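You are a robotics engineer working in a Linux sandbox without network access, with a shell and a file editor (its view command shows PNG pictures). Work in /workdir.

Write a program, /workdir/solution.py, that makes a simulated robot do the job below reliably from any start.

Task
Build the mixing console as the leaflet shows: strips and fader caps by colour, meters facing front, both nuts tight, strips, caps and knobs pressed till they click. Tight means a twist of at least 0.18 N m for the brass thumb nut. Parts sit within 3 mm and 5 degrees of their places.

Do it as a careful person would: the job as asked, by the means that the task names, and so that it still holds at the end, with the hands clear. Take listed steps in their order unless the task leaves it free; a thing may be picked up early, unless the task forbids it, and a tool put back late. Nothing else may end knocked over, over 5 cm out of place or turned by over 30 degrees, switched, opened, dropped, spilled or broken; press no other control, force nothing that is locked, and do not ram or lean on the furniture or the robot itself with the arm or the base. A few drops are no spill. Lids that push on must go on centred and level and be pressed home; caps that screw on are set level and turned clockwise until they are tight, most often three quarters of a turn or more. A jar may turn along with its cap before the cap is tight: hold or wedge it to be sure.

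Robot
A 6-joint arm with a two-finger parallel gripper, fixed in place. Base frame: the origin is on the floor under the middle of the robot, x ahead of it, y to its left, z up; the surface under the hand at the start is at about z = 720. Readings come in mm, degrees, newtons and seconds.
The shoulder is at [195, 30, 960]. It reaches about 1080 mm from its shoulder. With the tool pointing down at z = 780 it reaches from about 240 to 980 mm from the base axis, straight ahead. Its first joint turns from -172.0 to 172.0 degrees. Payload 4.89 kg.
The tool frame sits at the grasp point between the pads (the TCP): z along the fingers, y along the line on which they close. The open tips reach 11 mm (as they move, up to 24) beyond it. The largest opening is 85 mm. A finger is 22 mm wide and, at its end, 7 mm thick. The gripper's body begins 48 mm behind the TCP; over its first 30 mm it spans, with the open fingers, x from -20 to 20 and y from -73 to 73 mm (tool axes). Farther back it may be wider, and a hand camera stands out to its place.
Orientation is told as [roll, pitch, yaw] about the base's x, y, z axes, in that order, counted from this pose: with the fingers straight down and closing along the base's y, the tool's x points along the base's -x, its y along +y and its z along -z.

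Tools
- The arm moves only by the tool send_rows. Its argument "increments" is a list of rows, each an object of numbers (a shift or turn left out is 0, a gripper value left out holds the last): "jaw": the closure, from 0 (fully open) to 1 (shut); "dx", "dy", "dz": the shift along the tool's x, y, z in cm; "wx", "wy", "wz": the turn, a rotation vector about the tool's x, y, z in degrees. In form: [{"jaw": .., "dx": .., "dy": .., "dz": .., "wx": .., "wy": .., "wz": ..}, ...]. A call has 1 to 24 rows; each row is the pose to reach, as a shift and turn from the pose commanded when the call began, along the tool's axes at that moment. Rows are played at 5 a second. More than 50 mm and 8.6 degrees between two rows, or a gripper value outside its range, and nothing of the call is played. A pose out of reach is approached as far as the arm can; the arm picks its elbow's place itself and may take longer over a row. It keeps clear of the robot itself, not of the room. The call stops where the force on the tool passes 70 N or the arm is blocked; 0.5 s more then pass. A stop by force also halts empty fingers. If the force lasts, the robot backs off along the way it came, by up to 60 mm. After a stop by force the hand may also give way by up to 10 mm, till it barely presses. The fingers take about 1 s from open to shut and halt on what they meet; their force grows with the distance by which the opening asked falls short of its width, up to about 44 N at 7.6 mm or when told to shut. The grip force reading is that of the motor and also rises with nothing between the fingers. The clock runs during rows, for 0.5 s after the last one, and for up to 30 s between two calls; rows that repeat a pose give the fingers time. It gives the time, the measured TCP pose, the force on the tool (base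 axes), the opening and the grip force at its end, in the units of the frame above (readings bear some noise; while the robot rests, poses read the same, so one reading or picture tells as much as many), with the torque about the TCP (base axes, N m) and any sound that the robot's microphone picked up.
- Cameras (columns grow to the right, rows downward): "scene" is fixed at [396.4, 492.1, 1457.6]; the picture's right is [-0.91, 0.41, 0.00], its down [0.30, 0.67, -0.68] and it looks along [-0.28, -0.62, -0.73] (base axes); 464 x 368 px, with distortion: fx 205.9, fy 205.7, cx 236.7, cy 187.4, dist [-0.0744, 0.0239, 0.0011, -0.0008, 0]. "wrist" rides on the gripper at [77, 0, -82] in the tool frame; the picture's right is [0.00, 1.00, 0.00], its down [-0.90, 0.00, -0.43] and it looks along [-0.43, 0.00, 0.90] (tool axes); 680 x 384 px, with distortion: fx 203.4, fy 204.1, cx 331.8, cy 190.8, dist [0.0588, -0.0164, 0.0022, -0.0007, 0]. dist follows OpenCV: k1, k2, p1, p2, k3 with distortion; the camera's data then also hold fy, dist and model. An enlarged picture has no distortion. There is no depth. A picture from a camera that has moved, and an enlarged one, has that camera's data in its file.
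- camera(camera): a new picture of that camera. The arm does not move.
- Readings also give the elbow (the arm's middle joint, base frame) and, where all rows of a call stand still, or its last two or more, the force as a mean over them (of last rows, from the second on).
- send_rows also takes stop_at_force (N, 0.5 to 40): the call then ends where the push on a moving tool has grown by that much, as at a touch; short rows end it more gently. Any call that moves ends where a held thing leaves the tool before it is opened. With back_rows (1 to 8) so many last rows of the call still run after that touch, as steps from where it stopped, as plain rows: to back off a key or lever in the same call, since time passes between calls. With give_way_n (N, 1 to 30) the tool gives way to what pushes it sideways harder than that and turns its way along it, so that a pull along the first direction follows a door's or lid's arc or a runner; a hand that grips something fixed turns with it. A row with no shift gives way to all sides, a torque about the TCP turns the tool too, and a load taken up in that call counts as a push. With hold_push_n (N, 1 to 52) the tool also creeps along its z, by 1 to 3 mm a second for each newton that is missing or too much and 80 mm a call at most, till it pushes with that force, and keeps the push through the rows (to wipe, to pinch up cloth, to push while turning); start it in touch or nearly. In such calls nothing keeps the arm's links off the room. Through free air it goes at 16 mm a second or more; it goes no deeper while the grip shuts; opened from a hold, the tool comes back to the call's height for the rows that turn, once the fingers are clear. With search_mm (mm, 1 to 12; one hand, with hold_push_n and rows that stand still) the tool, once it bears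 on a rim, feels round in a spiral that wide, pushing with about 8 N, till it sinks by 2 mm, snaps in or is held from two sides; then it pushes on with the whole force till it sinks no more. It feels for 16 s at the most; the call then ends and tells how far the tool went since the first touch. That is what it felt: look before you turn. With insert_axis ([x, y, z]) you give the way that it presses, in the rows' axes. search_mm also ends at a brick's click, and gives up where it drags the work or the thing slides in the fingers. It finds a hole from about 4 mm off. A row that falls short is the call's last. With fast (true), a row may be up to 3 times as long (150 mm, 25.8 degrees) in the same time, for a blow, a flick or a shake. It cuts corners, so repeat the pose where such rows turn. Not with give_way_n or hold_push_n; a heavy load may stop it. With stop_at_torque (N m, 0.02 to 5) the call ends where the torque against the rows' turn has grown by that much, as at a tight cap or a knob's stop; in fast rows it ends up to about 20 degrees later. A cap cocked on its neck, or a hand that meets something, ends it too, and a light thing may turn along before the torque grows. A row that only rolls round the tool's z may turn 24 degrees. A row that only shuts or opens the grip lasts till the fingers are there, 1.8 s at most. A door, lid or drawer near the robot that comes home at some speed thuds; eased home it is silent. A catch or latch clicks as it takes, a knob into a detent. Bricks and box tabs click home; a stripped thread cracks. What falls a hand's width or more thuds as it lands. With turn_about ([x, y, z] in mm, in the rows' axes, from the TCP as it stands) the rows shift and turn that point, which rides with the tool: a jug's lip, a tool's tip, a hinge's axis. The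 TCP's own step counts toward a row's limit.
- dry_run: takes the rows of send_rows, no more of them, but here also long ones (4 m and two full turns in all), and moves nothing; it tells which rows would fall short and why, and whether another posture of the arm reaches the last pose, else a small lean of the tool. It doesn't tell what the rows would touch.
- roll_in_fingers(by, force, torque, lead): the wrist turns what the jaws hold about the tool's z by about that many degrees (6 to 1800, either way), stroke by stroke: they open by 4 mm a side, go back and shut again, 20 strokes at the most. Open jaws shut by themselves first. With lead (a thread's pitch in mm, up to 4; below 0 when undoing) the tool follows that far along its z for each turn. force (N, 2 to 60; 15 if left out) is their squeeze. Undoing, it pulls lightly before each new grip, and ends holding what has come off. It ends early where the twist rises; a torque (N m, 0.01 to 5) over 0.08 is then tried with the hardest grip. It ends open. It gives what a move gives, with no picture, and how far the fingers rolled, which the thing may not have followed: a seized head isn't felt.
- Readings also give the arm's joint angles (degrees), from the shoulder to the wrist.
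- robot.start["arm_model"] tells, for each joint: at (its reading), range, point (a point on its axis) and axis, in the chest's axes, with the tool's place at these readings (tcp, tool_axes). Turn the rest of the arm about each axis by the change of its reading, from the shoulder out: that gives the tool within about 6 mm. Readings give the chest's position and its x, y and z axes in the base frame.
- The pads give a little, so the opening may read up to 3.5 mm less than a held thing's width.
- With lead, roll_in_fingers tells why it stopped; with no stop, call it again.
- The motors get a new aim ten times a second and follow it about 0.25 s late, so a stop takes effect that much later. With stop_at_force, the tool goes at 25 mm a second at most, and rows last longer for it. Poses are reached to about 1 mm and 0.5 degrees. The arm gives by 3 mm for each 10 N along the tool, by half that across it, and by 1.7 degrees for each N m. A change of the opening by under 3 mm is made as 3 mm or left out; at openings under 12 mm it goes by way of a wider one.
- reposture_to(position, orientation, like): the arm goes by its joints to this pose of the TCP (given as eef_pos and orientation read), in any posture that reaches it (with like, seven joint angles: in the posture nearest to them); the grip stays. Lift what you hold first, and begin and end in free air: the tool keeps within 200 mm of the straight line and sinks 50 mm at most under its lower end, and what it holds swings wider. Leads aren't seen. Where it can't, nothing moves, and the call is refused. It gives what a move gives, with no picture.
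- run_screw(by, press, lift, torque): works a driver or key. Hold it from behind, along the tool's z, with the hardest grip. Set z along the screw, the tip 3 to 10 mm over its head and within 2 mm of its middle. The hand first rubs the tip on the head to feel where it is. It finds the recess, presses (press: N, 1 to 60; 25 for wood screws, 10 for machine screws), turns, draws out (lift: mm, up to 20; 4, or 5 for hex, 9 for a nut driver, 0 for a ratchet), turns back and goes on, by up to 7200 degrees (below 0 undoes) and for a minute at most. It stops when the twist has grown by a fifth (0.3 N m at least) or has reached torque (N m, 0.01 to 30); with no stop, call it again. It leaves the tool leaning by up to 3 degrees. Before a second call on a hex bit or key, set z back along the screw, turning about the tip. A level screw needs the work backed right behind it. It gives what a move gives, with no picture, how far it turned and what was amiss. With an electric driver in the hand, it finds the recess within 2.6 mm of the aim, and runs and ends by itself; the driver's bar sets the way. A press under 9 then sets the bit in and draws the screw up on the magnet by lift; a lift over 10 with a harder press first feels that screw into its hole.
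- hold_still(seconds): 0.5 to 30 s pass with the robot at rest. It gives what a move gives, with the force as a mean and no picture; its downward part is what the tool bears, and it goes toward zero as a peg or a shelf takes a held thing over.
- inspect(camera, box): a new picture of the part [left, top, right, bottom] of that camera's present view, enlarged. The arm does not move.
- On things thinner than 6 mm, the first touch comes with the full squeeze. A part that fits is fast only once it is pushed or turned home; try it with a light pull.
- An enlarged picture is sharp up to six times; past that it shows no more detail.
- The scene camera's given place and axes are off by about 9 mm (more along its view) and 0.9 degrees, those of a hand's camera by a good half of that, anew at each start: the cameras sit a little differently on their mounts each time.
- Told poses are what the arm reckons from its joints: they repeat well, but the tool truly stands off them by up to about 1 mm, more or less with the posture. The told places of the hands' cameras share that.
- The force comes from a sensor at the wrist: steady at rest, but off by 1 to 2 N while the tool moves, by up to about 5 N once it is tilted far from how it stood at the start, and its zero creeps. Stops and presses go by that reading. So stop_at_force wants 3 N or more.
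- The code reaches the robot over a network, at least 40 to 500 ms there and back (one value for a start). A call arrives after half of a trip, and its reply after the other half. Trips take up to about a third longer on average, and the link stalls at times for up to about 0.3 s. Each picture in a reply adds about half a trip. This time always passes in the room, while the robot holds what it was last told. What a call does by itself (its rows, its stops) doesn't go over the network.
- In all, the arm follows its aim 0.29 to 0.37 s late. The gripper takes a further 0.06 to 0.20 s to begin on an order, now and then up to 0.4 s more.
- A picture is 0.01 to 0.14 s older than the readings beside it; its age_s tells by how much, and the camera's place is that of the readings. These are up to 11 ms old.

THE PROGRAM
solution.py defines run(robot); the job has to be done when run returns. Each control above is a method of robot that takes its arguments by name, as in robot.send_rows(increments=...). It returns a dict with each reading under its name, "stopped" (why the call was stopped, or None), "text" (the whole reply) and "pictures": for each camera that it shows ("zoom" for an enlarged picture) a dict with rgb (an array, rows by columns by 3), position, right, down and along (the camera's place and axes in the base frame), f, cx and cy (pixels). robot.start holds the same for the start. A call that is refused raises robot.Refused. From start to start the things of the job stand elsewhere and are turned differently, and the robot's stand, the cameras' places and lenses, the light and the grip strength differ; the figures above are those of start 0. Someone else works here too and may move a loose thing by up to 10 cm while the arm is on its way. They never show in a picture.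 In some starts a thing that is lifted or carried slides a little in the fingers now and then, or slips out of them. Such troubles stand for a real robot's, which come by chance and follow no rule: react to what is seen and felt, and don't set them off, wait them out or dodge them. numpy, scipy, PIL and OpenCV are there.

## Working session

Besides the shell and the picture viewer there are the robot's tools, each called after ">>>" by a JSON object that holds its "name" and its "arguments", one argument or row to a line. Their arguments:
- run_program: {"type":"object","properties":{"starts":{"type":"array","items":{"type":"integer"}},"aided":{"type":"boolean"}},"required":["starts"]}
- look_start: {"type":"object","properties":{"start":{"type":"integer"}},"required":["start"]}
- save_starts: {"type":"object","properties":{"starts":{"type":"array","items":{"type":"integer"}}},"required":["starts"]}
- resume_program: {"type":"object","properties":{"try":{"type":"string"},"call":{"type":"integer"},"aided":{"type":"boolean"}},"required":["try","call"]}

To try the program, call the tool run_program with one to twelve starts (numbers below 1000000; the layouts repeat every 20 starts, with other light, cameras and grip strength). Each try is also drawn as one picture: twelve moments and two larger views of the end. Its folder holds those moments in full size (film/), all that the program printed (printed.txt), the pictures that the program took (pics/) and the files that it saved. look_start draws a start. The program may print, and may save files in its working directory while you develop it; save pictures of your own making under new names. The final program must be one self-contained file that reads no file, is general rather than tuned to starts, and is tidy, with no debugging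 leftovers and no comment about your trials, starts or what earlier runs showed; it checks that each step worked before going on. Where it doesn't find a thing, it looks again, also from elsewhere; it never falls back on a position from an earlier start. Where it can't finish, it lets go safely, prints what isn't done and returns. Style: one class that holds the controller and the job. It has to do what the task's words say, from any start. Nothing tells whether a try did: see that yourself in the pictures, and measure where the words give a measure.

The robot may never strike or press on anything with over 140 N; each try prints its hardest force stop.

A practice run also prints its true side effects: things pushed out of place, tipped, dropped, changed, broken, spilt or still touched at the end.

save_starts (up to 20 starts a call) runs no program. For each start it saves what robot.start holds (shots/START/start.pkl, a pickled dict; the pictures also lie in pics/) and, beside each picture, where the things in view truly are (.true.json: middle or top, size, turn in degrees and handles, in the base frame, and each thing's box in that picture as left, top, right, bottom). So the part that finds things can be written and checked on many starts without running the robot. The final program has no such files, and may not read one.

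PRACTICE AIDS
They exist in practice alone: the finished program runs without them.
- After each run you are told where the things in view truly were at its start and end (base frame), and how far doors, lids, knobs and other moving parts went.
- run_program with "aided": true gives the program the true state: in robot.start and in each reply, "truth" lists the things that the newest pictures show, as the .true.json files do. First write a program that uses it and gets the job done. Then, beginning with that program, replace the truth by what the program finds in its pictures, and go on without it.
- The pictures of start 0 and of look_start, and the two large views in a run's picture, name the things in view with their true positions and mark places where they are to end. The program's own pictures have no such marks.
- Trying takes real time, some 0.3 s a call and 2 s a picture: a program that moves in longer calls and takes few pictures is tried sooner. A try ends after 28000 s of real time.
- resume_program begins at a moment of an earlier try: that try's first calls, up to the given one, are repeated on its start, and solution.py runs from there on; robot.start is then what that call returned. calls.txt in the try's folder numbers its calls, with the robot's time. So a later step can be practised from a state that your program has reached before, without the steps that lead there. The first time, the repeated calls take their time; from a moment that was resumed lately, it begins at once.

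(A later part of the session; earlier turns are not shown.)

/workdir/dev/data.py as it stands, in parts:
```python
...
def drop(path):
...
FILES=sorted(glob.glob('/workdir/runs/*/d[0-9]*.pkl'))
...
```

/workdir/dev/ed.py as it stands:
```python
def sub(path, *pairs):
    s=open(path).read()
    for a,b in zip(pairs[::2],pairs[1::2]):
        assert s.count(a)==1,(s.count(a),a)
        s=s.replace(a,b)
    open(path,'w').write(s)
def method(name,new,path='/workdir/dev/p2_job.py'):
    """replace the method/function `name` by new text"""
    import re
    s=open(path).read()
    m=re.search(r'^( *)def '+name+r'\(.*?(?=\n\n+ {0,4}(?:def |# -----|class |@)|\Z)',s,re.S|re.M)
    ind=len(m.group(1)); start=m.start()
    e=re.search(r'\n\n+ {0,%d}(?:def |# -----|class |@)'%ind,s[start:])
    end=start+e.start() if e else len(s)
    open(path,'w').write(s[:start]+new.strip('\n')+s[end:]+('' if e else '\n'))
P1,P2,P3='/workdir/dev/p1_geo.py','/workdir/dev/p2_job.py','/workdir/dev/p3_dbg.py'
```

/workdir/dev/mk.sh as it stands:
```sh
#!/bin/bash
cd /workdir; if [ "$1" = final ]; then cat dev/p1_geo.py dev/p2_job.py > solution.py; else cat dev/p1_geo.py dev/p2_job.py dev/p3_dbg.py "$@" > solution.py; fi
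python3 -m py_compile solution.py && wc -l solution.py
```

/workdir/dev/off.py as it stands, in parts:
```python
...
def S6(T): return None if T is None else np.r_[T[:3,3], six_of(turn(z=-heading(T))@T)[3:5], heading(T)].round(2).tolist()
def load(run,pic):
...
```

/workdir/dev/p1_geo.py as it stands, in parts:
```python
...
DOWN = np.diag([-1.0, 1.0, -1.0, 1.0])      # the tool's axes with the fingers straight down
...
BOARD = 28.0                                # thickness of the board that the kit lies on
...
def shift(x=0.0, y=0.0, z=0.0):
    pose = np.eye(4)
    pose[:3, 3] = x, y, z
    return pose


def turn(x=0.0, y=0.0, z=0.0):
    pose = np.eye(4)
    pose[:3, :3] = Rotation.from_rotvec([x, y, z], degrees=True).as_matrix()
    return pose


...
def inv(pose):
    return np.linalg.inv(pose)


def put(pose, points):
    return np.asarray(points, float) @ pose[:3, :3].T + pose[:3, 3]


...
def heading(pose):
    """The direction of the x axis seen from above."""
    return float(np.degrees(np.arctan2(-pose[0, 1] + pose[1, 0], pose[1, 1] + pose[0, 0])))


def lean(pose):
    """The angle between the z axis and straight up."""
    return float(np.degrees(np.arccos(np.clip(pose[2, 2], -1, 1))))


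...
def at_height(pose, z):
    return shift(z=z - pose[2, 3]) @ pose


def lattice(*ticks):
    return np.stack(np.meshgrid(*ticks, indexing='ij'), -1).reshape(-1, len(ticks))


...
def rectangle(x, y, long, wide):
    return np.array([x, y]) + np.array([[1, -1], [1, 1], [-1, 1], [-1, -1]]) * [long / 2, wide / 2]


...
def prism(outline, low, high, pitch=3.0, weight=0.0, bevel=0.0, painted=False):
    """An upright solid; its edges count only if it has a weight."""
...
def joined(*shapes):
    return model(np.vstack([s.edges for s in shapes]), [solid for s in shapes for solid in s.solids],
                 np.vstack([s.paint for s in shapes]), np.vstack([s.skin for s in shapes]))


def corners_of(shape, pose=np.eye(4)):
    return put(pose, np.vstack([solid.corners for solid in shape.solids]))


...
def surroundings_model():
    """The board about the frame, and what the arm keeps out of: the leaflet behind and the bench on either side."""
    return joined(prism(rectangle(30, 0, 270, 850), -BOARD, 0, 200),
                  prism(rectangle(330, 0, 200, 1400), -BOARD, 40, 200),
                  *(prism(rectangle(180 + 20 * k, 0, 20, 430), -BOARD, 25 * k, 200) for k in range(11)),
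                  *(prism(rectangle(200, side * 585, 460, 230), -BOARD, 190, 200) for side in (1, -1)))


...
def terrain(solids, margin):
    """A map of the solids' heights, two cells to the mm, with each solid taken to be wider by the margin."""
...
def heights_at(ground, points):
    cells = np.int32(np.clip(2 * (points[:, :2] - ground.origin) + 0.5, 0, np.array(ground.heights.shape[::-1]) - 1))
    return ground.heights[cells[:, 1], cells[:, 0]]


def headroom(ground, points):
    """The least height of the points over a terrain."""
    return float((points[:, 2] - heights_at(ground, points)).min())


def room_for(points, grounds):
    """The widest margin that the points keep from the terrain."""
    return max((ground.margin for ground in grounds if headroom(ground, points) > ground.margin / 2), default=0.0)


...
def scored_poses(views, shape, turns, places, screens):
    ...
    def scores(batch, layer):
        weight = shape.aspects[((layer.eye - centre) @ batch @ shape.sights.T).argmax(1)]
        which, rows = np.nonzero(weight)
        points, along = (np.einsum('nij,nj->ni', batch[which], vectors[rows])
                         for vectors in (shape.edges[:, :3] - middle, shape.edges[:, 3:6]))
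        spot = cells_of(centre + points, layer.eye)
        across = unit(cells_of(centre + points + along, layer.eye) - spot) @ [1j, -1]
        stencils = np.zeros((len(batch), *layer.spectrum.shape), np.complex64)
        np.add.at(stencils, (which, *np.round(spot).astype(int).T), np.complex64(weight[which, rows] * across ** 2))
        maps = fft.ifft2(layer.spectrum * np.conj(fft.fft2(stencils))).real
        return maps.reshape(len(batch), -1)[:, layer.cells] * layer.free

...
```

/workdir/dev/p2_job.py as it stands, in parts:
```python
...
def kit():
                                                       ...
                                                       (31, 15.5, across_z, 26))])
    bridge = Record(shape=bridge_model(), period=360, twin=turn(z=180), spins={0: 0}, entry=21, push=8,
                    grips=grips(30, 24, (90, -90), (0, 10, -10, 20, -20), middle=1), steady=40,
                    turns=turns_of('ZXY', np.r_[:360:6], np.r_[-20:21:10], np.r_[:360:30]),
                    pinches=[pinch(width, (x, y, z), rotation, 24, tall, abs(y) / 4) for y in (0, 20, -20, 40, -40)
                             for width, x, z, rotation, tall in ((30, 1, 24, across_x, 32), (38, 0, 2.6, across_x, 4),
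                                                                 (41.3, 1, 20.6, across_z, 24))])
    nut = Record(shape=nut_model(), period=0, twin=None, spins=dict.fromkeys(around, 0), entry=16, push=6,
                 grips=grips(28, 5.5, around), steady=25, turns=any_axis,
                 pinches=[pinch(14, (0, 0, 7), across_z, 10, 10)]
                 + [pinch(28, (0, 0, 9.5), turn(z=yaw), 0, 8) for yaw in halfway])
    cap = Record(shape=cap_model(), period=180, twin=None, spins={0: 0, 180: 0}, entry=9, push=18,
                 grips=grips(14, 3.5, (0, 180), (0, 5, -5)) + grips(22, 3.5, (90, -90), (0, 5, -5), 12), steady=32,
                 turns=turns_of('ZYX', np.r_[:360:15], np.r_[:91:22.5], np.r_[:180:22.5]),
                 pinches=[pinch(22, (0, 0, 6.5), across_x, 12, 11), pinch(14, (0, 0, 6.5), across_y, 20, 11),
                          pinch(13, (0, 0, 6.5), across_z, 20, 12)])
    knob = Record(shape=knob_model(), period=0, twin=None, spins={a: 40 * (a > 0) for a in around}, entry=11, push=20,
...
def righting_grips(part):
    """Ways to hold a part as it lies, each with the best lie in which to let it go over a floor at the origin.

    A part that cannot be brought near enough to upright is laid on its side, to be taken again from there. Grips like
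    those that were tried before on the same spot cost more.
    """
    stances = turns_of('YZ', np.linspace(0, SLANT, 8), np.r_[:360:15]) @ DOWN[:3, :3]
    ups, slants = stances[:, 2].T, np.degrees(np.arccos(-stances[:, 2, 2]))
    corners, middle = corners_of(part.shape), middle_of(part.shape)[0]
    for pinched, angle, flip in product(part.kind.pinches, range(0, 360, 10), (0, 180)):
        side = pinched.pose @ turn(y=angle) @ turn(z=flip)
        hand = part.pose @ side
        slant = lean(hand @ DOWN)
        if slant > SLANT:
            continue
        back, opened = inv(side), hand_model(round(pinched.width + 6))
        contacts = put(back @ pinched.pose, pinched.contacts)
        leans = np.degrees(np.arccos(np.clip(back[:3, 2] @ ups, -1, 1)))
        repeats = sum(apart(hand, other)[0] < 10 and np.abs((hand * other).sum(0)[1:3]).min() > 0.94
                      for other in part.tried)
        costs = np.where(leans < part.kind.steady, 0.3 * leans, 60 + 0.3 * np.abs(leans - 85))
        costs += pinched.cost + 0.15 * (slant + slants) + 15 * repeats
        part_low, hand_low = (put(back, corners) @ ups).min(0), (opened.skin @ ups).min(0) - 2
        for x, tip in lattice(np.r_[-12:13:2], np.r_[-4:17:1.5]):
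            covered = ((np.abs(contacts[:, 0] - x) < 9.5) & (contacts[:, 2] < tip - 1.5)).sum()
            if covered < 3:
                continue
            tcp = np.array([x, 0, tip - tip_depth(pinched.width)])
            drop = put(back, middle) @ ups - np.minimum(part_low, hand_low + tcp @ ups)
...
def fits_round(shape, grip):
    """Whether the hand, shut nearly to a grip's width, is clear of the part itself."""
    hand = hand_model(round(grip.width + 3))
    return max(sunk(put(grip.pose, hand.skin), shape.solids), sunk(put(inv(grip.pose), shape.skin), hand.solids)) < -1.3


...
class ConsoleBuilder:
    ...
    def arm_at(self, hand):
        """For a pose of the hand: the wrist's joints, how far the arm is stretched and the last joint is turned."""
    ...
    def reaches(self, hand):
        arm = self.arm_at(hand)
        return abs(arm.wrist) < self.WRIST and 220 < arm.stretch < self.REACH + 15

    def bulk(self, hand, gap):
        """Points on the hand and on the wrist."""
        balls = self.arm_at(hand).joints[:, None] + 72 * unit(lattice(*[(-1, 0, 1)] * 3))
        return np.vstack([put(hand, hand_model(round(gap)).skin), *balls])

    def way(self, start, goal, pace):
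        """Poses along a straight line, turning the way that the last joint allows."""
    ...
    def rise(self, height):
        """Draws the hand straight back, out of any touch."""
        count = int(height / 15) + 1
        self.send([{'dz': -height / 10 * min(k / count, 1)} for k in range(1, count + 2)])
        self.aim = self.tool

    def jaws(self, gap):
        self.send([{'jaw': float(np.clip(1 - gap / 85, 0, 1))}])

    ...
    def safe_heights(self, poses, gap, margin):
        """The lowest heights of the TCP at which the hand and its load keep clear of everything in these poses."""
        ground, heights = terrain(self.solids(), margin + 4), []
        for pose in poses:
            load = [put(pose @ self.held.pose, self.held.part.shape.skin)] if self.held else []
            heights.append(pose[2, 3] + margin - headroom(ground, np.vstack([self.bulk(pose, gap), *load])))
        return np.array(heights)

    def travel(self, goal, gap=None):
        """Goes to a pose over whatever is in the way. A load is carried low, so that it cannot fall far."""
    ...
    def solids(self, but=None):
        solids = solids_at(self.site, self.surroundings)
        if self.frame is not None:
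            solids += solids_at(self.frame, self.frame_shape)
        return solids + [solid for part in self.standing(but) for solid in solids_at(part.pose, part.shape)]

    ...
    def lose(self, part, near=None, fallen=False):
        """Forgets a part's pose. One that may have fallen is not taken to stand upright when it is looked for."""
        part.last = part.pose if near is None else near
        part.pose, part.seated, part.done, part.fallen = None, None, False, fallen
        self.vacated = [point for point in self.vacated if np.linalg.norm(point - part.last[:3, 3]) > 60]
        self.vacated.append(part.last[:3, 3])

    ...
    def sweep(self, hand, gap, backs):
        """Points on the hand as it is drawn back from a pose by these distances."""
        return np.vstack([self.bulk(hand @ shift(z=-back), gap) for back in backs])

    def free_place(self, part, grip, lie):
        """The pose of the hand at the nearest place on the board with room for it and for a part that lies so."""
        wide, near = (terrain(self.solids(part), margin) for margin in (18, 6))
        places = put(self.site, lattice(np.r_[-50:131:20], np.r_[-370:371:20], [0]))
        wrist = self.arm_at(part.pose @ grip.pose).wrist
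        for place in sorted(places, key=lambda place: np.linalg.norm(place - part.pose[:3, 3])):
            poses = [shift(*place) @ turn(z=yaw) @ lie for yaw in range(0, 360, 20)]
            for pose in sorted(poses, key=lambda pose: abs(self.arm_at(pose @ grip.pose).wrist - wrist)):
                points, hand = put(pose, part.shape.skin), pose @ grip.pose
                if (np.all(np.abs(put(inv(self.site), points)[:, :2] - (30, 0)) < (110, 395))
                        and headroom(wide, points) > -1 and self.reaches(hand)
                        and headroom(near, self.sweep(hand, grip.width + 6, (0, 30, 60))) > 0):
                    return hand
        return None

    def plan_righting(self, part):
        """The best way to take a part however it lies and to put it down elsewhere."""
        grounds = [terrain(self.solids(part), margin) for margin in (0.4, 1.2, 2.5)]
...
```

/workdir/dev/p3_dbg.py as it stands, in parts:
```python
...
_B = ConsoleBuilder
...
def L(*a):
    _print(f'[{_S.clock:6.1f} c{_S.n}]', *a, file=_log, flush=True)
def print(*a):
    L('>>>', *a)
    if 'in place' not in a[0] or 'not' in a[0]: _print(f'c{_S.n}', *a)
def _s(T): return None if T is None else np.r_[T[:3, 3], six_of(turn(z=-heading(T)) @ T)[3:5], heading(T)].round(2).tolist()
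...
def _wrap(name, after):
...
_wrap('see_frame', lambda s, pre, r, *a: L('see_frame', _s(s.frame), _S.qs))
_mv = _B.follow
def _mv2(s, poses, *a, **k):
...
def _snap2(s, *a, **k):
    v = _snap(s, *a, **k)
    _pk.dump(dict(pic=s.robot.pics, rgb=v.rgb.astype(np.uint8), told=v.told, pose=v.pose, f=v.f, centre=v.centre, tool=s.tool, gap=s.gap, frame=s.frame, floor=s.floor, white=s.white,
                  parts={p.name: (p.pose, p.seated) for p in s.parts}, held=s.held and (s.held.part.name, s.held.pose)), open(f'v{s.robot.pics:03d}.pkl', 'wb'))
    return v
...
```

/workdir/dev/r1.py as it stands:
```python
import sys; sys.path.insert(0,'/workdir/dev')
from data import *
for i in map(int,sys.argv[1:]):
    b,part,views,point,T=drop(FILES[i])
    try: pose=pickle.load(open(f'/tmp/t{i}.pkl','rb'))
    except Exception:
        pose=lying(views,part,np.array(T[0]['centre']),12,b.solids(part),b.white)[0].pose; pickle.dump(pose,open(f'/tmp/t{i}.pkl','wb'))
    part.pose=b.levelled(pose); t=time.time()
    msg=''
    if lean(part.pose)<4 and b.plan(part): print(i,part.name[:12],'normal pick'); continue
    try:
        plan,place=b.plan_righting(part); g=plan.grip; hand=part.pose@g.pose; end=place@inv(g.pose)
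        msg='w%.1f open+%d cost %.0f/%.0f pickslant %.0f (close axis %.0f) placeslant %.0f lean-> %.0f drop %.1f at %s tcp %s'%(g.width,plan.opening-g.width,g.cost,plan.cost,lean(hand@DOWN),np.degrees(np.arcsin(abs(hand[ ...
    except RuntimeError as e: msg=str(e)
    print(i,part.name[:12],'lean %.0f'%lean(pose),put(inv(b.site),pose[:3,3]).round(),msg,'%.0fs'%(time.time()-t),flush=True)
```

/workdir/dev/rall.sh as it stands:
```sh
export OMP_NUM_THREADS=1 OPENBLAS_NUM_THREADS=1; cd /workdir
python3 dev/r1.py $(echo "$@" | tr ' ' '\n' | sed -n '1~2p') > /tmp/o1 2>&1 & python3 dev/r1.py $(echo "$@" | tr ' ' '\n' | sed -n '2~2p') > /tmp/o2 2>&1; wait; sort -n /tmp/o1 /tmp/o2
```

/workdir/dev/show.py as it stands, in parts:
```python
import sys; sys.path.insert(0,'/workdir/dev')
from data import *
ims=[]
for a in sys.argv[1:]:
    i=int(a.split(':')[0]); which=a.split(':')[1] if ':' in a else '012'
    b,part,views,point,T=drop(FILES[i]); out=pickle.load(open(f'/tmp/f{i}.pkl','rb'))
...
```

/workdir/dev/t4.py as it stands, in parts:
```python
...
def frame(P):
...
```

```bash
cd /workdir; python3 - <<'E'
import sys; sys.path.insert(0,'/workdir/dev')
from ed import *
sub(P1,'''        np.add.at(stencils, (which, *np.round(spot).astype(int).T), np.complex64(weight[which, rows] * across ** 2))
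''','''        cells = np.round(spot).astype(int).T % len(layer.spectrum)
        np.add.at(stencils, (which, *cells), np.complex64(weight[which, rows] * across ** 2))
''','''def lean(pose):
    """The angle between the z axis and straight up."""
    return float(np.degrees(np.arccos(np.clip(pose[2, 2], -1, 1))))
''','''def angle_of(cosine):
    return np.degrees(np.arccos(np.clip(cosine, -1, 1)))


def lean(pose):
    """The angle between the z axis and straight up."""
    return float(angle_of(pose[2, 2]))
''')
sub(P2,"np.degrees(np.arccos(-stances[:, 2, 2]))","angle_of(-stances[:, 2, 2])","np.degrees(np.arccos(np.clip(back[:3, 2] @ ups, -1, 1)))","angle_of(back[:3, 2] @ ups)")
E
bash dev/rall.sh 0 1 2 4 6 7 8 9 10 12 13 15 16 19 22 23 25 26 29 31 32 33 34 35 39 43 44 45 47 49 51 52 53 54 55 56 60 65 66 67 68 69 70 73 76 77
```

```text
0 red strip lean 40 [-11. 108.  36.] w32.0 open+6 cost 50/53 pickslant 40 (close axis 39) placeslant 0 lean-> 0 drop 0.1 at [-17. 188.] tcp [52.  0. 42.] 5s
1 green strip lean 82 [ 27. 157.  14.] w2.5 open+10 cost 61/61 pickslant 42 (close axis 0) placeslant 40 lean-> 0 drop 0.1 at [ 23. 191.] tcp [-30.  -7.  58.] 3s
2 meter bridge lean 95 [ 119. -152.   19.] w41.3 open+10 cost 66/66 pickslant 5 (close axis 5) placeslant 56 lean-> 34 drop 0.8 at [ 79. 266.] tcp [-25.  -2.  21.] 1s
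4 left nut lean 5 [56. 41. 39.] w28.0 open+10 cost 24/24 pickslant 5 (close axis 0) placeslant 0 lean-> 0 drop 0.1 at [ 50. 170.] tcp [ 8.  0. 26.] 1s
6 blue fader c lean 89 [-54. -91.  25.] w14.0 open+3 cost 42/62 pickslant 39 (close axis 0) placeslant 32 lean-> 18 drop 1.1 at [ -48. -171.] tcp [-29.  -0.  15.] 1s
7 yellow strip lean 40 [-9. 88. 35.] the fingers cannot get at it 3s
8 blue strip lean 57 [-47.  78.  41.] w2.5 open+10 cost 57/57 pickslant 18 (close axis 8) placeslant 40 lean-> 0 drop 0.0 at [-17. 191.] tcp [-30.  -7.  58.] 6s
9 meter bridge lean 95 [120. -81.  19.] w41.3 open+10 cost 66/66 pickslant 5 (close axis 5) placeslant 56 lean-> 34 drop 0.6 at [ 41. 257.] tcp [-25.  -2.  21.] 1s
10 right nut lean 44 [ 122. -179.    6.] w28.0 open+10 cost 29/29 pickslant 44 (close axis 7) placeslant 0 lean-> 0 drop -0.1 at [ 110. -170.] tcp [ 7.  4. 26.] 1s
12 red strip lean 21 [ 10. 113.  37.] w32.0 open+10 cost 39/39 pickslant 21 (close axis 20) placeslant 0 lean-> 0 drop 0.1 at [  3. 188.] tcp [-0.  0. 42.] 2s
13 white strip lean 38 [ 12. -80.  37.] w32.0 open+10 cost 43/43 pickslant 38 (close axis 36) placeslant 0 lean-> 0 drop 0.1 at [  3. 188.] tcp [ 8.  0. 48.] 3s
15 meter bridge lean 95 [ 115. -104.   19.] w41.3 open+10 cost 66/66 pickslant 5 (close axis 5) placeslant 56 lean-> 34 drop 0.8 at [ 41. 257.] tcp [-25.  -2.  21.] 1s
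16 right nut lean 179 [  50. -153.   14.] w28.0 open+10 cost 115/115 pickslant 1 (close axis 0) placeslant 0 lean-> 180 drop 0.6 at [  50. -170.] tcp [ -1.   2. -10.] 3s
19 blue fader c lean 51 [ -50. -121.   50.] w14.0 open+10 cost 22/22 pickslant 51 (close axis 38) placeslant 0 lean-> 0 drop 0.1 at [ -50. -170.] tcp [-8.  0. 27.] 0s
22 red strip lean 83 [-18. 162.  14.] w2.5 open+10 cost 61/61 pickslant 43 (close axis 0) placeslant 40 lean-> 0 drop 0.0 at [-17. 191.] tcp [-30.  -7.  58.] 2s
23 white strip lean 83 [-23.  52.  48.] w2.5 open+10 cost 61/61 pickslant 23 (close axis 0) placeslant 56 lean-> 4 drop 0.0 at [-27. 216.] tcp [-30. -12.  53.] 2s
25 meter bridge lean 94 [108. -92.  19.] w41.3 open+3 cost 71/79 pickslant 4 (close axis 4) placeslant 56 lean-> 34 drop 0.7 at [ 41. 257.] tcp [-25.  26.  21.] 8s
26 left nut lean 25 [59. -5. 42.] w28.0 open+10 cost 26/26 pickslant 25 (close axis 8) placeslant 0 lean-> 0 drop 0.0 at [  50. -170.] tcp [-4.  7. 26.] 1s
29 red strip lean 83 [-38. 161.  14.] w2.5 open+10 cost 61/61 pickslant 43 (close axis 0) placeslant 40 lean-> 0 drop 0.0 at [-17. 191.] tcp [-30.  -7.  58.] 3s
31 green strip lean 89 [ -6. 104.  53.] w2.5 open+10 cost 62/62 pickslant 49 (close axis 0) placeslant 40 lean-> 0 drop 0.0 at [-17. 191.] tcp [-30.  -7.  58.] 3s
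32 meter bridge lean 8 [  95. -182.   10.] w30.0 open+10 cost 34/34 pickslant 8 (close axis 7) placeslant 0 lean-> 0 drop 0.0 at [ 30. 250.] tcp [ 1. -0. 32.] 2s
33 green strip lean 82 [  4. 198.  13.] w2.5 open+10 cost 62/62 pickslant 32 (close axis 0) placeslant 48 lean-> 2 drop 0.0 at [  3. 190.] tcp [-30. -10.  56.] 3s
34 meter bridge lean 167 [170. -96.  41.] w38.0 open+6 cost 128/131 pickslant 13 (close axis 13) placeslant 56 lean-> 124 drop 0.0 at [ 43. 241.] tcp [ -0. -32. -15.] 5s
35 left nut lean 30 [62. 26. 38.] w28.0 open+10 cost 27/27 pickslant 30 (close axis 6) placeslant 0 lean-> 0 drop 0.0 at [ 70. 170.] tcp [ 6. -2. 26.] 1s
39 yellow fader normal pick
43 green fader  lean 178 [ 31. -22.  59.] w14.0 open+10 cost 115/115 pickslant 20 (close axis 2) placeslant 48 lean-> 112 drop -0.2 at [ 131. -116.] tcp [ -4.   0. -22.] 2s
44 knob of the  normal pick
45 knob of the  normal pick
47 knob of the  normal pick
49 left nut normal pick
51 blue fader c lean 89 [ -82. -159.   11.] w14.0 open+10 cost 29/29 pickslant 49 (close axis 0) placeslant 40 lean-> 0 drop 0.3 at [ -50. -170.] tcp [-15.   0.  27.] 0s
52 red fader ca lean 53 [-51.  75.  44.] w22.0 open+10 cost 23/23 pickslant 53 (close axis 0) placeslant 0 lean-> 0 drop -0.1 at [-50. 170.] tcp [ 0.  6. 28.] 0s
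53 white fader  lean 90 [  -9. -173.    7.] w22.0 open+10 cost 46/59 pickslant 10 (close axis 1) placeslant 56 lean-> 24 drop 1.4 at [  32. -172.] tcp [ 0. 28.  9.] 1s
54 green fader  lean 178 [-22.   1.  59.] w22.0 open+10 cost 96/96 pickslant 30 (close axis 2) placeslant 56 lean-> 94 drop 0.2 at [-25. 174.] tcp [  0.  15. -15.] 1s
55 knob of the  lean 42 [-16. -18.  44.] w16.0 open+10 cost 30/30 pickslant 42 (close axis 4) placeslant 0 lean-> 0 drop -0.1 at [130. -10.] tcp [ 0.  8. 27.] 1s
56 knob of the  lean 90 [  -4. -219.    9.] w16.0 open+10 cost 48/48 pickslant 11 (close axis 4) placeslant 56 lean-> 24 drop 3.6 at [ -12. -232.] tcp [20.  0. 10.] 1s
60 blue fader c normal pick
65 knob of the  lean 90 [  -0. -158.    9.] w16.0 open+10 cost 59/59 pickslant 10 (close axis 3) placeslant 56 lean-> 24 drop 7.3 at [ -12. -173.] tcp [  6. -22.   4.] 2s
66 knob of the  lean 39 [ 18. -18.  44.] w16.0 open+10 cost 32/32 pickslant 1 (close axis 0) placeslant 40 lean-> 0 drop -0.5 at [130. -10.] tcp [ 3. 10. 28.] 2s
67 knob of the  lean 39 [ 18. -18.  44.] w16.0 open+10 cost 32/32 pickslant 2 (close axis 2) placeslant 40 lean-> 0 drop -0.5 at [130. -10.] tcp [ 0. 10. 28.] 2s
68 right nut lean 180 [  47. -153.   14.] w28.0 open+10 cost 116/116 pickslant 0 (close axis 0) placeslant 0 lean-> 180 drop -0.1 at [  50. -170.] tcp [  4.   0. -12.] 3s
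69 left nut normal pick
70 yellow fader lean 89 [-72. -95.  56.] w14.0 open+10 cost 35/35 pickslant 49 (close axis 0) placeslant 32 lean-> 8 drop 0.4 at [ -51. -170.] tcp [-24.   0.  23.] 1s
73 white fader  lean 91 [ -29. -201.   12.] w14.0 open+10 cost 30/30 pickslant 41 (close axis 0) placeslant 48 lean-> 2 drop -0.1 at [ -50. -210.] tcp [-19.   0.  25.] 0s
76 knob of the  lean 88 [-0. 23. 49.] w16.0 open+10 cost 59/71 pickslant 8 (close axis 1) placeslant 56 lean-> 24 drop 7.7 at [ -7. 171.] tcp [-6. 22.  4.] 2s
77 knob of the  lean 94 [20. -3. 55.] w16.0 open+10 cost 45/45 pickslant 15 (close axis 5) placeslant 56 lean-> 24 drop -0.1 at [  28. -173.] tcp [21.  0. 14.] 1s
```

```bash
cd /workdir; python3 - <<'E'
import sys; sys.path.insert(0,'/workdir/dev')
from ed import *
sub(P2,"range(0, 360, 10), (0, 180)):","range(0, 360, 5), (0, 180)):",
"costs = np.where(leans < part.kind.steady, 0.3 * leans, 60 + 0.3 * np.abs(leans - 85))",
"costs = np.where(leans < part.kind.steady, 0.3 * leans, 60 + 0.3 * np.abs(leans - 85) + 100 * (leans > 128))",
"around), steady=25,","around), steady=71,",
"lattice(np.r_[-50:131:20], np.r_[-370:371:20], [0])","lattice(np.r_[-30:111:20], np.r_[-370:-189:20, 190:371:20], [0])")
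E
cat > /tmp/g2.py <<'E'
import sys; sys.path.insert(0,'/workdir/dev')
from data import *
import collections
for i in map(int,sys.argv[1:]):
    b,part,views,point,T=drop(FILES[i]); part.pose=pickle.load(open(f'/tmp/t{i}.pkl','rb')); print(S6(inv(b.site)@part.pose))
    grounds=[terrain(b.solids(part),m) for m in (.4,1.2,2.5)]; c=collections.Counter(); t=time.time(); G=sorted(righting_grips(part),key=lambda g:g.cost); print(len(G),time.time()-t)
    for g in G:
        hand=part.pose@g.pose
        k=(g.width, bool(room_for(b.bulk(hand,g.width),grounds[:1])), bool(b.reaches(hand)))
        if k[1]: k+=(bool(room_for(b.sweep(hand,g.width+3,range(0,41,8)),grounds[:1])),bool(fits_round(part.shape,g)))
        c[k]+=1
    for k in sorted(c): print(k,c[k])
E
python3 /tmp/g2.py 7; python3 dev/show.py 7:013 0:013
```

```text
[-9.4, 87.77, 35.15, -38.89, -7.3, 2.35]
90736 2.6683449745178223
(2.5, False, True) 104
(2.5, True, True, False, False) 16
(2.5, True, True, True, False) 5002
(2.5, True, True, True, True) 1534
(27.2, False, False) 5495
(27.2, False, True) 27265
(31, False, True) 19930
(31, True, True, False, True) 90
(32, False, False) 4316
(32, False, True) 23680
(32, True, False, False, True) 149
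(32, True, False, True, True) 726
(32, True, True, False, True) 557
(32, True, True, True, True) 1872
```

View /tmp/a.png

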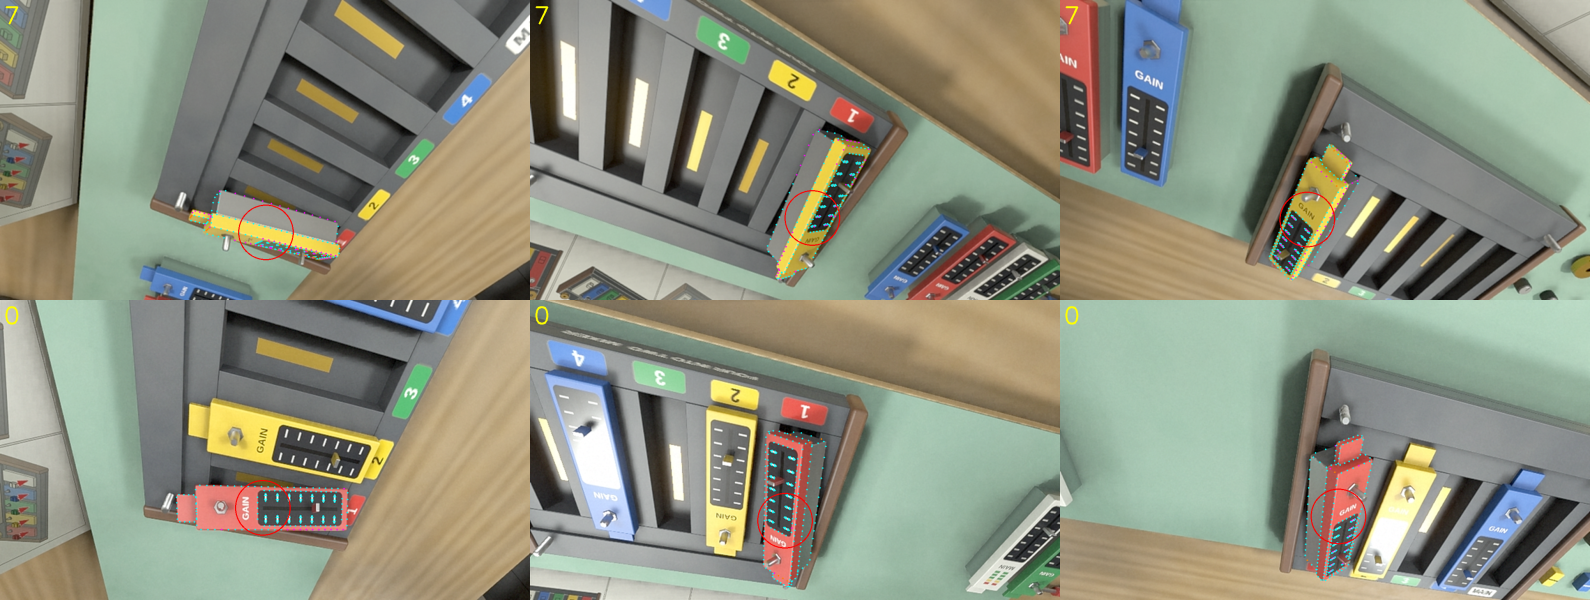

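```bash
cd /workdir; python3 - <<'E'
import sys; sys.path.insert(0,'/workdir/dev')
from ed import *
method('free_place','''
    def free_place(self, part, grip, lie):
        """The pose of the hand at the nearest place on the board or table with room for a part that lies so."""
        ground = terrain(self.solids(part), 6)
        places = put(self.site, lattice(np.r_[-240:-159:20, -30:111:20], np.r_[-370:371:20], [0]))
        places[:, 2] = heights_at(ground, places)
        fringe = lattice((-16, 0, 16), (-16, 0, 16), [0])
        wrist = self.arm_at(part.pose @ grip.pose).wrist
        for place in sorted(places[places[:, 2] < self.floor + 1], key=lambda at: np.linalg.norm(at - part.pose[:3, 3])):
            poses = [shift(*place) @ turn(z=heading(self.site) - heading(lie) + yaw) @ lie for yaw in range(0, 360, 30)]
            for pose in sorted(poses, key=lambda pose: abs(self.arm_at(pose @ grip.pose).wrist - wrist)):
                hand, covered = pose @ grip.pose, np.vstack(put(pose, part.shape.skin) + fringe[:, None])
                if (np.ptp(heights_at(ground, covered)) < 1 and self.reaches(hand)
                        and headroom(ground, self.sweep(hand, grip.width + 6, (0, 30, 60))) > 0):
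                    return hand
        return None
''')
s=open(P3).read()
s=s.replace("_mv = _B.follow","""def _lf(s, pre, r, p, point, half): L('LOOK', p.name, point.round(), half, [(round(o.quality, 2), round(o.worth, 2), _s(o.pose), round(lean(o.pose))) for o in r or [] if o.worth > -9])
_wrap('look_for', _lf)
def _pr(s, pre, r, p):
    plan, place = r; g = plan.grip; hand = p.pose @ g.pose; end = place @ inv(g.pose)
    L('RIGHT %s lean %.0f w%.1f open+%d cost %.0f/%.0f pickslant %.0f placeslant %.0f lean-> %.0f drop %.1f at %s tcp %s' % (p.name, lean(p.pose), g.width, plan.opening - g.width, g.cost, plan.cost, lean(hand @ DOWN), lean(place @ DOWN), lean(end), corners_of(p.shape, end)[:, 2].min() - s.floor, end[:3, 3].round(), g.pose[:3, 3].round()))
_wrap('plan_righting', _pr)
_mv = _B.follow""")
s=s.replace("held=s.held and (s.held.part.name, s.held.pose))","held=s.held and (s.held.part.name, s.held.pose), site=s.site)")
open(P3,'w').write(s)
E
bash dev/rall.sh 7 16 68 1 2 34 65; dev/mk.sh; ls runs | tail -30
```

```text
1 green strip lean 82 [ 27. 157.  14.] w2.5 open+10 cost 61/61 pickslant 42 (close axis 0) placeslant 40 lean-> 0 drop 0.1 at [ 23. 190.] tcp [-30.  -7.  58.] 5s
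2 meter bridge lean 95 [ 119. -152.   19.] w41.3 open+10 cost 66/66 pickslant 5 (close axis 5) placeslant 56 lean-> 34 drop -27.4 at [-172. -150.] tcp [-25.  -2.  21.] 2s
7 yellow strip lean 40 [-9. 88. 35.] w32.0 open+10 cost 50/50 pickslant 40 (close axis 39) placeslant 0 lean-> 0 drop -28.9 at [-160.   97.] tcp [32.  0. 50.] 5s
16 right nut lean 179 [  50. -153.   14.] w28.0 open+10 cost 90/90 pickslant 54 (close axis 0) placeslant 56 lean-> 69 drop 11.6 at [ 104. -332.] tcp [-3. 12. -9.] 3s
34 meter bridge lean 167 [170. -96.  41.] w38.0 open+6 cost 128/131 pickslant 13 (close axis 13) placeslant 56 lean-> 124 drop -0.0 at [ 85. 239.] tcp [ -0. -32. -15.] 7s
65 knob of the  lean 90 [  -0. -158.    9.] w16.0 open+10 cost 54/54 pickslant 5 (close axis 3) placeslant 56 lean-> 29 drop 5.2 at [ -13. -173.] tcp [  6. -21.   4.] 3s
68 right nut lean 180 [  47. -153.   14.] w28.0 open+10 cost 90/98 pickslant 55 (close axis 0) placeslant 56 lean-> 69 drop 11.4 at [ 104. -332.] tcp [12.  3. -9.] 3s
1670 solution.py
015_start0
016_start21
016_start22
016_start23
016_start24
016_start25
016_start26
017_start24
017_start25
017_start27
017_start28
017_start29
017_start30
017_start31
017_start32
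017_start33
017_start34
017_start35
017_start36
018_start36
019_start41
019_start42
019_start43
019_start44
019_start45
019_start46
020_start47
020_start48
020_start49
020_start52
```

```bash
cd /workdir; python3 - <<'E'
import sys; sys.path.insert(0,'/workdir/dev')
from ed import *
sub(P1,'''    """The board about the frame, and what the arm keeps out of: the leaflet behind and the bench on either side."""
    return joined(prism(rectangle(30, 0, 270, 850), -BOARD, 0, 200),
                  prism(rectangle(330, 0, 200, 1400), -BOARD, 40, 200),
''','''    """Board and table about the frame, and what the arm keeps out of: the leaflet behind and the things beside it."""
    return joined(prism(rectangle(30, 0, 270, 850), -BOARD, 0, 200),
                  prism(rectangle(0, 0, 760, 1400), -BOARD - 20, -BOARD, 200),
                  prism(rectangle(330, 0, 200, 1400), -BOARD, 40, 200),
''')
E
cat > dev/x_drop.py <<'E'

# forced drops for testing the recovery
_D = Record(rng=None, done=set(), P=DROP_P, wild=DROP_WILD, sorts=DROP_SORTS)
_line_up = _B.line_up
def _line_up2(s):
    part = s.held.part
    if _D.rng is None: _D.rng = np.random.default_rng(int(abs(s.frame[0, 3]) * 1000) % 100000)
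    rng = _D.rng
    if part.name not in _D.done:
        _D.done.add(part.name)
        if part.sort in _D.sorts and rng.random() < _D.P:
            goal = s.goal(part.kind.entry + 14)
            hand = s.way(s.aim, at_height(goal, s.aim[2, 3]), 5); hand = hand[int(rng.uniform(0.15, 1.0) * (len(hand) - 1))]
            wild = rng.random() < _D.wild
            if wild:
                a = rng.uniform(0, 2 * np.pi) if part.sort not in ('strip', 'bridge') else np.pi * rng.integers(2) + rng.uniform(-.2, .2) + (part.sort == 'bridge') * np.pi / 2
                t = rng.uniform(30, 54)
                other = shift(*hand[:3, 3]) @ turn(t * np.cos(a), t * np.sin(a), 0) @ shift(*-hand[:3, 3]) @ hand
                if s.reaches(other): hand = other
            s.travel(at_height(hand, s.safe_heights([hand], s.gap, 8)[0] + wild * rng.uniform(0, 15)))
            last = s.tool @ s.held.pose; w = s.held.grip.width
            s.held = None; s.lose(part, shift(*rng.uniform(-15, 15, 2)) @ last, fallen=True)
            s.jaws(w + 16); s.rise(25); s.jaws(0)
            raise RuntimeError('TEST DROP' + ' wild' * wild)
    return _line_up(s)
_B.line_up = _line_up2
E
cat > dev/mkdrop.sh <<'E'
cd /workdir; echo "
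DROP_P, DROP_WILD, DROP_SORTS = $1, $2, '$3'.split(',')" > /tmp/cfg.py; dev/mk.sh /tmp/cfg.py dev/x_drop.py
E
bash dev/mkdrop.sh 0.4 0.8 strip,bridge,nut,cap,knob
```

```text
1699 solution.py
```

>>> {"name": "run_program", "arguments": {
  "starts": [47,48,49,52],
  "aided": true
}}

```text
start 47: the program ran to its end; ended at 1910 s after 688 calls; force stops 0; side effects: none; picture: runs/021_start47/film.png
truly, at the start (base frame, mm): meter bridge middle [597.0, -508.0, 769.0], turned -90.0 degrees; red channel strip middle [487.0, 65.0, 770.0], turned -90.0 degrees; yellow channel strip middle [499.0, -35.0, 770.0], turned -90.0 degrees; green channel strip middle [487.0, 165.0, 770.0], turned -90.0 degrees; blue channel strip middle [499.0, 15.0, 770.0], turned -90.0 degrees; white main strip middle [487.0, 115.0, 769.0], turned -90.0 degrees; brass thumb nut middle [532.0, -445.0, 755.0], turned -90.0 degrees; brass thumb nut middle [532.0, -515.0, 755.0], turned -90.0 degrees; red fader cap middle [415.0, -505.0, 754.0], turned -102.0 degrees; yellow fader cap middle [415.0, -405.0, 754.0], turned -96.0 degrees; green fader cap middle [415.0, -605.0, 754.0], turned -90.0 degrees; blue fader cap middle [415.0, -455.0, 754.0], turned -84.0 degrees; white fader cap middle [415.0, -555.0, 754.0], turned -78.0 degrees; gain knob middle [475.0, -410.0, 755.0], turned -90.0 degrees; gain knob middle [475.0, -460.0, 755.0], turned -40.0 degrees; gain knob middle [475.0, -510.0, 755.0], turned 10.0 degrees
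truly, at the end (base frame, mm): meter bridge middle [547.0, -219.0, 807.0], turned -90.0 degrees; red channel strip middle [473.0, -128.0, 784.0], turned -90.0 degrees; yellow channel strip middle [473.0, -174.0, 784.0], turned -90.0 degrees; green channel strip middle [473.0, -220.0, 784.0], turned -90.0 degrees; blue channel strip middle [473.0, -266.0, 784.0], turned -90.0 degrees; white main strip middle [473.0, -312.0, 783.0], turned -90.0 degrees; brass thumb nut middle [550.0, -328.0, 799.0], turned -117.0 degrees; brass thumb nut middle [550.0, -112.0, 799.0], turned -10.0 degrees; red fader cap middle [436.0, -128.0, 802.0], turned -90.0 degrees; yellow fader cap middle [436.0, -174.0, 802.0], turned -90.0 degrees; green fader cap middle [436.0, -220.0, 802.0], turned -90.0 degrees; blue fader cap middle [436.0, -266.0, 802.0], turned -90.0 degrees; white fader cap middle [436.0, -312.0, 802.0], turned -90.0 degrees; gain knob middle [506.0, -266.0, 803.0], turned -89.0 degrees; gain knob middle [506.0, -174.0, 803.0], turned -90.0 degrees; gain knob middle [506.0, -128.0, 803.0], turned -89.0 degrees
c73 blue strip: TEST DROP wild
c139 blue strip: it slipped out of the fingers
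c225 green strip: TEST DROP wild
c267 a view is left out: the camera cannot be brought there
c281 a view is left out: the camera cannot be brought there
c350 left nut: TEST DROP
c482 red fader cap: TEST DROP wild
c688 the console is built
clock 1909.9 calls 688 cpu 283 real 1215

start 48: the program ran to its end; ended at 1753 s after 680 calls; force stops 0; side effects: none; picture: runs/021_start48/film.png
truly, at the start (base frame, mm): meter bridge middle [597.0, -558.0, 769.0], turned -90.0 degrees; red channel strip middle [487.0, 15.0, 770.0], turned -90.0 degrees; yellow channel strip middle [499.0, -85.0, 770.0], turned -90.0 degrees; green channel strip middle [487.0, 115.0, 770.0], turned -90.0 degrees; blue channel strip middle [499.0, -35.0, 770.0], turned -90.0 degrees; white main strip middle [487.0, 65.0, 769.0], turned -90.0 degrees; brass thumb nut middle [532.0, -495.0, 755.0], turned -90.0 degrees; brass thumb nut middle [532.0, -565.0, 755.0], turned -90.0 degrees; red fader cap middle [415.0, -555.0, 754.0], turned -102.0 degrees; yellow fader cap middle [415.0, -455.0, 754.0], turned -96.0 degrees; green fader cap middle [415.0, -655.0, 754.0], turned -90.0 degrees; blue fader cap middle [415.0, -505.0, 754.0], turned -84.0 degrees; white fader cap middle [415.0, -605.0, 754.0], turned -78.0 degrees; gain knob middle [475.0, -460.0, 755.0], turned -90.0 degrees; gain knob middle [475.0, -510.0, 755.0], turned -40.0 degrees; gain knob middle [475.0, -560.0, 755.0], turned 10.0 degrees
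truly, at the end (base frame, mm): meter bridge middle [549.0, -270.0, 807.0], turned -90.0 degrees; red channel strip middle [473.0, -178.0, 784.0], turned -90.0 degrees; yellow channel strip middle [473.0, -224.0, 784.0], turned -90.0 degrees; green channel strip middle [473.0, -270.0, 784.0], turned -90.0 degrees; blue channel strip middle [473.0, -316.0, 784.0], turned -90.0 degrees; white main strip middle [473.0, -362.0, 783.0], turned -90.0 degrees; brass thumb nut middle [550.0, -162.0, 799.0], turned -51.0 degrees; brass thumb nut middle [550.0, -378.0, 799.0], turned 152.0 degrees; red fader cap middle [436.0, -178.0, 802.0], turned -90.0 degrees; yellow fader cap middle [436.0, -224.0, 802.0], turned -90.0 degrees; green fader cap middle [436.0, -270.0, 802.0], turned -90.0 degrees; blue fader cap middle [436.0, -316.0, 802.0], turned 90.0 degrees; white fader cap middle [436.0, -362.0, 802.0], turned -90.0 degrees; gain knob middle [506.0, -316.0, 803.0], turned -91.0 degrees; gain knob middle [506.0, -224.0, 803.0], turned -90.0 degrees; gain knob middle [506.0, -178.0, 803.0], turned -90.0 degrees
c97 white strip: TEST DROP wild
c149 green strip: TEST DROP wild
c202 meter bridge: TEST DROP wild
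c293 left nut: TEST DROP
c346 right nut: TEST DROP wild
c426 blue fader cap: TEST DROP
c465 blue fader cap: the arm fell short (out of reach)
c467 a view is left out: the arm fell short (out of reach)
c621 knob of the green strip: TEST DROP wild
c680 the console is built
clock 1752.8 calls 680 cpu 252 real 1130

start 49: the program ran to its end; ended at 4969 s after 1813 calls; force stops 0; side effects: none; picture: runs/021_start49/film.png
truly, at the start (base frame, mm): meter bridge middle [697.0, -458.0, 769.0], turned -90.0 degrees; red channel strip middle [587.0, 115.0, 770.0], turned -90.0 degrees; yellow channel strip middle [599.0, 15.0, 770.0], turned -90.0 degrees; green channel strip middle [587.0, 215.0, 770.0], turned -90.0 degrees; blue channel strip middle [599.0, 65.0, 770.0], turned -90.0 degrees; white main strip middle [587.0, 165.0, 769.0], turned -90.0 degrees; brass thumb nut middle [632.0, -395.0, 755.0], turned -90.0 degrees; brass thumb nut middle [632.0, -465.0, 755.0], turned -90.0 degrees; red fader cap middle [515.0, -455.0, 754.0], turned -102.0 degrees; yellow fader cap middle [515.0, -355.0, 754.0], turned -96.0 degrees; green fader cap middle [515.0, -555.0, 754.0], turned -90.0 degrees; blue fader cap middle [515.0, -405.0, 754.0], turned -84.0 degrees; white fader cap middle [515.0, -505.0, 754.0], turned -78.0 degrees; gain knob middle [575.0, -360.0, 755.0], turned -90.0 degrees; gain knob middle [575.0, -410.0, 755.0], turned -40.0 degrees; gain knob middle [575.0, -460.0, 755.0], turned 10.0 degrees
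truly, at the end (base frame, mm): meter bridge middle [648.0, -171.0, 807.0], turned -90.0 degrees; red channel strip middle [573.0, -78.0, 784.0], turned -90.0 degrees; yellow channel strip middle [573.0, -124.0, 784.0], turned -89.0 degrees; green channel strip middle [573.0, -170.0, 784.0], turned -90.0 degrees; blue channel strip middle [573.0, -216.0, 784.0], turned -90.0 degrees; white main strip middle [574.0, -262.0, 783.0], turned -90.0 degrees; blue lead plug middle [520.0, 347.0, 727.0], turned -178.0 degrees; blue lead plug middle [590.0, 347.0, 727.0], turned -1.0 degrees; teal band t-shirt middle [349.0, 531.0, 751.0], its own corners (two of the hem, then the upper outer ends) [[351.0, 463.0, 722.0], [346.0, 522.0, 721.0], [447.0, 564.0, 721.0], [275.0, 477.0, 721.0]], the middle of its top edge [359.0, 632.0, 722.0], 21% lying open; red lead plug middle [670.0, 347.0, 727.0], turned -1.0 degrees; blue jack lead middle [556.0, 500.0, 724.0]

c1123 a view is left out: the camera cannot be brought there
c1127 a view is left out: the camera cannot be brought there
c1133 a view is left out: the camera cannot be brought there
c1137 a view is left out: the camera cannot be brought there
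c1186 a view is left out: the camera cannot be brought there
c1190 a view is left out: the camera cannot be brought there
c1190 a view is left out: the camera cannot be brought there
c1193 a view is left out: the camera cannot be brought there
c1197 a view is left out: the camera cannot be brought there
c1213 a view is left out: the camera cannot be brought there
c1217 a view is left out: the camera cannot be brought there
c1217 a view is left out: the camera cannot be brought there
c1241 a view is left out: the camera cannot be brought there
c1252 a view is left out: the camera cannot be brought there
c1256 a view is left out: the camera cannot be brought there
c1308 a view is left out: the camera cannot be brought there
c1312 a view is left out: the camera cannot be brought there
c1316 knob of the red strip: it is not to be seen
c1493 a view is left out: the camera cannot be brought there
c1537 a view is left out: the camera cannot be brought there
c1602 a view is left out: the camera cannot be brought there
c1620 a view is left out: the camera cannot be brought there
c1624 a view is left out: the camera cannot be brought there
c1630 a view is left out: the camera cannot be brought there
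c1634 a view is left out: the camera cannot be brought there
c1683 a view is left out: the camera cannot be brought there
c1687 a view is left out: the camera cannot be brought there
c1687 a view is left out: the camera cannot be brought there
c1690 a view is left out: the camera cannot be brought there
c1694 a view is left out: the camera cannot be brought there
c1710 a view is left out: the camera cannot be brought there
c1714 a view is left out: the camera cannot be brought there
c1714 a view is left out: the camera cannot be brought there
c1742 a view is left out: the camera cannot be brought there
c1748 a view is left out: the camera cannot be brought there
c1752 a view is left out: the camera cannot be brought there
c1803 a view is left out: the camera cannot be brought there
c1807 a view is left out: the camera cannot be brought there
c1811 knob of the red strip: it is not to be seen
c1812 stopped: the knob of the red strip was tried too often
c1813 not done: knob of the red strip
clock 4969.2 calls 1813 cpu 1812 real 3858

start 52: the program ran to its end; ended at 3149 s after 1143 calls; force stops 0; side effects: mx fader red is still touched; picture: runs/021_start52/film.png
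truly, at the start (base frame, mm): meter bridge middle [797.0, -408.0, 769.0], turned -90.0 degrees; red channel strip middle [687.0, 165.0, 770.0], turned -90.0 degrees; yellow channel strip middle [699.0, 65.0, 770.0], turned -90.0 degrees; green channel strip middle [687.0, 265.0, 770.0], turned -90.0 degrees; blue channel strip middle [699.0, 115.0, 770.0], turned -90.0 degrees; white main strip middle [687.0, 215.0, 769.0], turned -90.0 degrees; brass thumb nut middle [732.0, -345.0, 755.0], turned -90.0 degrees; brass thumb nut middle [732.0, -415.0, 755.0], turned -90.0 degrees; red fader cap middle [615.0, -405.0, 754.0], turned -102.0 degrees; yellow fader cap middle [615.0, -305.0, 754.0], turned -96.0 degrees; green fader cap middle [615.0, -505.0, 754.0], turned -90.0 degrees; blue fader cap middle [615.0, -355.0, 754.0], turned -84.0 degrees; white fader cap middle [615.0, -455.0, 754.0], turned -78.0 degrees; gain knob middle [675.0, -310.0, 755.0], turned -90.0 degrees; gain knob middle [675.0, -360.0, 755.0], turned -40.0 degrees; gain knob middle [675.0, -410.0, 755.0], turned 10.0 degrees
truly, at the end (base frame, mm): meter bridge middle [747.0, -120.0, 807.0], turned -90.0 degrees; red channel strip middle [673.0, -28.0, 784.0], turned -90.0 degrees; yellow channel strip middle [673.0, -74.0, 784.0], turned -90.0 degrees; green channel strip middle [673.0, -120.0, 784.0], turned -90.0 degrees; blue channel strip middle [673.0, -166.0, 784.0], turned -90.0 degrees; white main strip middle [673.0, -212.0, 783.0], turned -90.0 degrees; brass thumb nut middle [750.0, -228.0, 799.0], turned -170.0 degrees; brass thumb nut middle [750.0, -12.0, 799.0], turned -111.0 degrees; red fader cap middle [426.0, -185.0, 759.0], turned -62.0 degrees; yellow fader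 cap middle [636.0, -74.0, 802.0], turned 90.0 degrees; green fader cap middle [615.0, -505.0, 754.0], turned -90.0 degrees; blue fader cap middle [636.0, -166.0, 802.0], turned 90.0 degrees; white fader cap middle [615.0, -455.0, 754.0], turned -78.0 degrees; gain knob middle [675.0, -310.0, 755.0], turned -90.0 degrees; gain knob middle [675.0, -360.0, 755.0], turned -40.0 degrees; gain knob middle [675.0, -410.0, 755.0], turned 10.0 degrees
c49 yellow strip: TEST DROP wild
c154 red strip: TEST DROP wild
c224 green strip: TEST DROP wild
c287 green strip: it is no longer there
c396 right nut: TEST DROP wild
c524 yellow fader cap: TEST DROP wild
c712 blue fader cap: TEST DROP wild
c856 red fader cap: TEST DROP wild
c1048 a view is left out: the camera cannot be brought there
c1054 a view is left out: the camera cannot be brought there
c1074 a view is left out: the camera cannot be brought there
c1136 red fader cap: the arm fell short (out of reach)
c1138 red fader cap: the arm fell short (out of reach)
c1140 red fader cap: the arm fell short (out of reach)
c1142 red fader cap: the arm fell short (out of reach)
c1142 stopped: the red fader cap was tried too often
c1143 not done: red fader cap, green fader cap, white fader cap, knob of the red strip, knob of the yellow strip, knob of the green strip, knob of the blue strip
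clock 3149.2 calls 1143 cpu 916 real 2322
```

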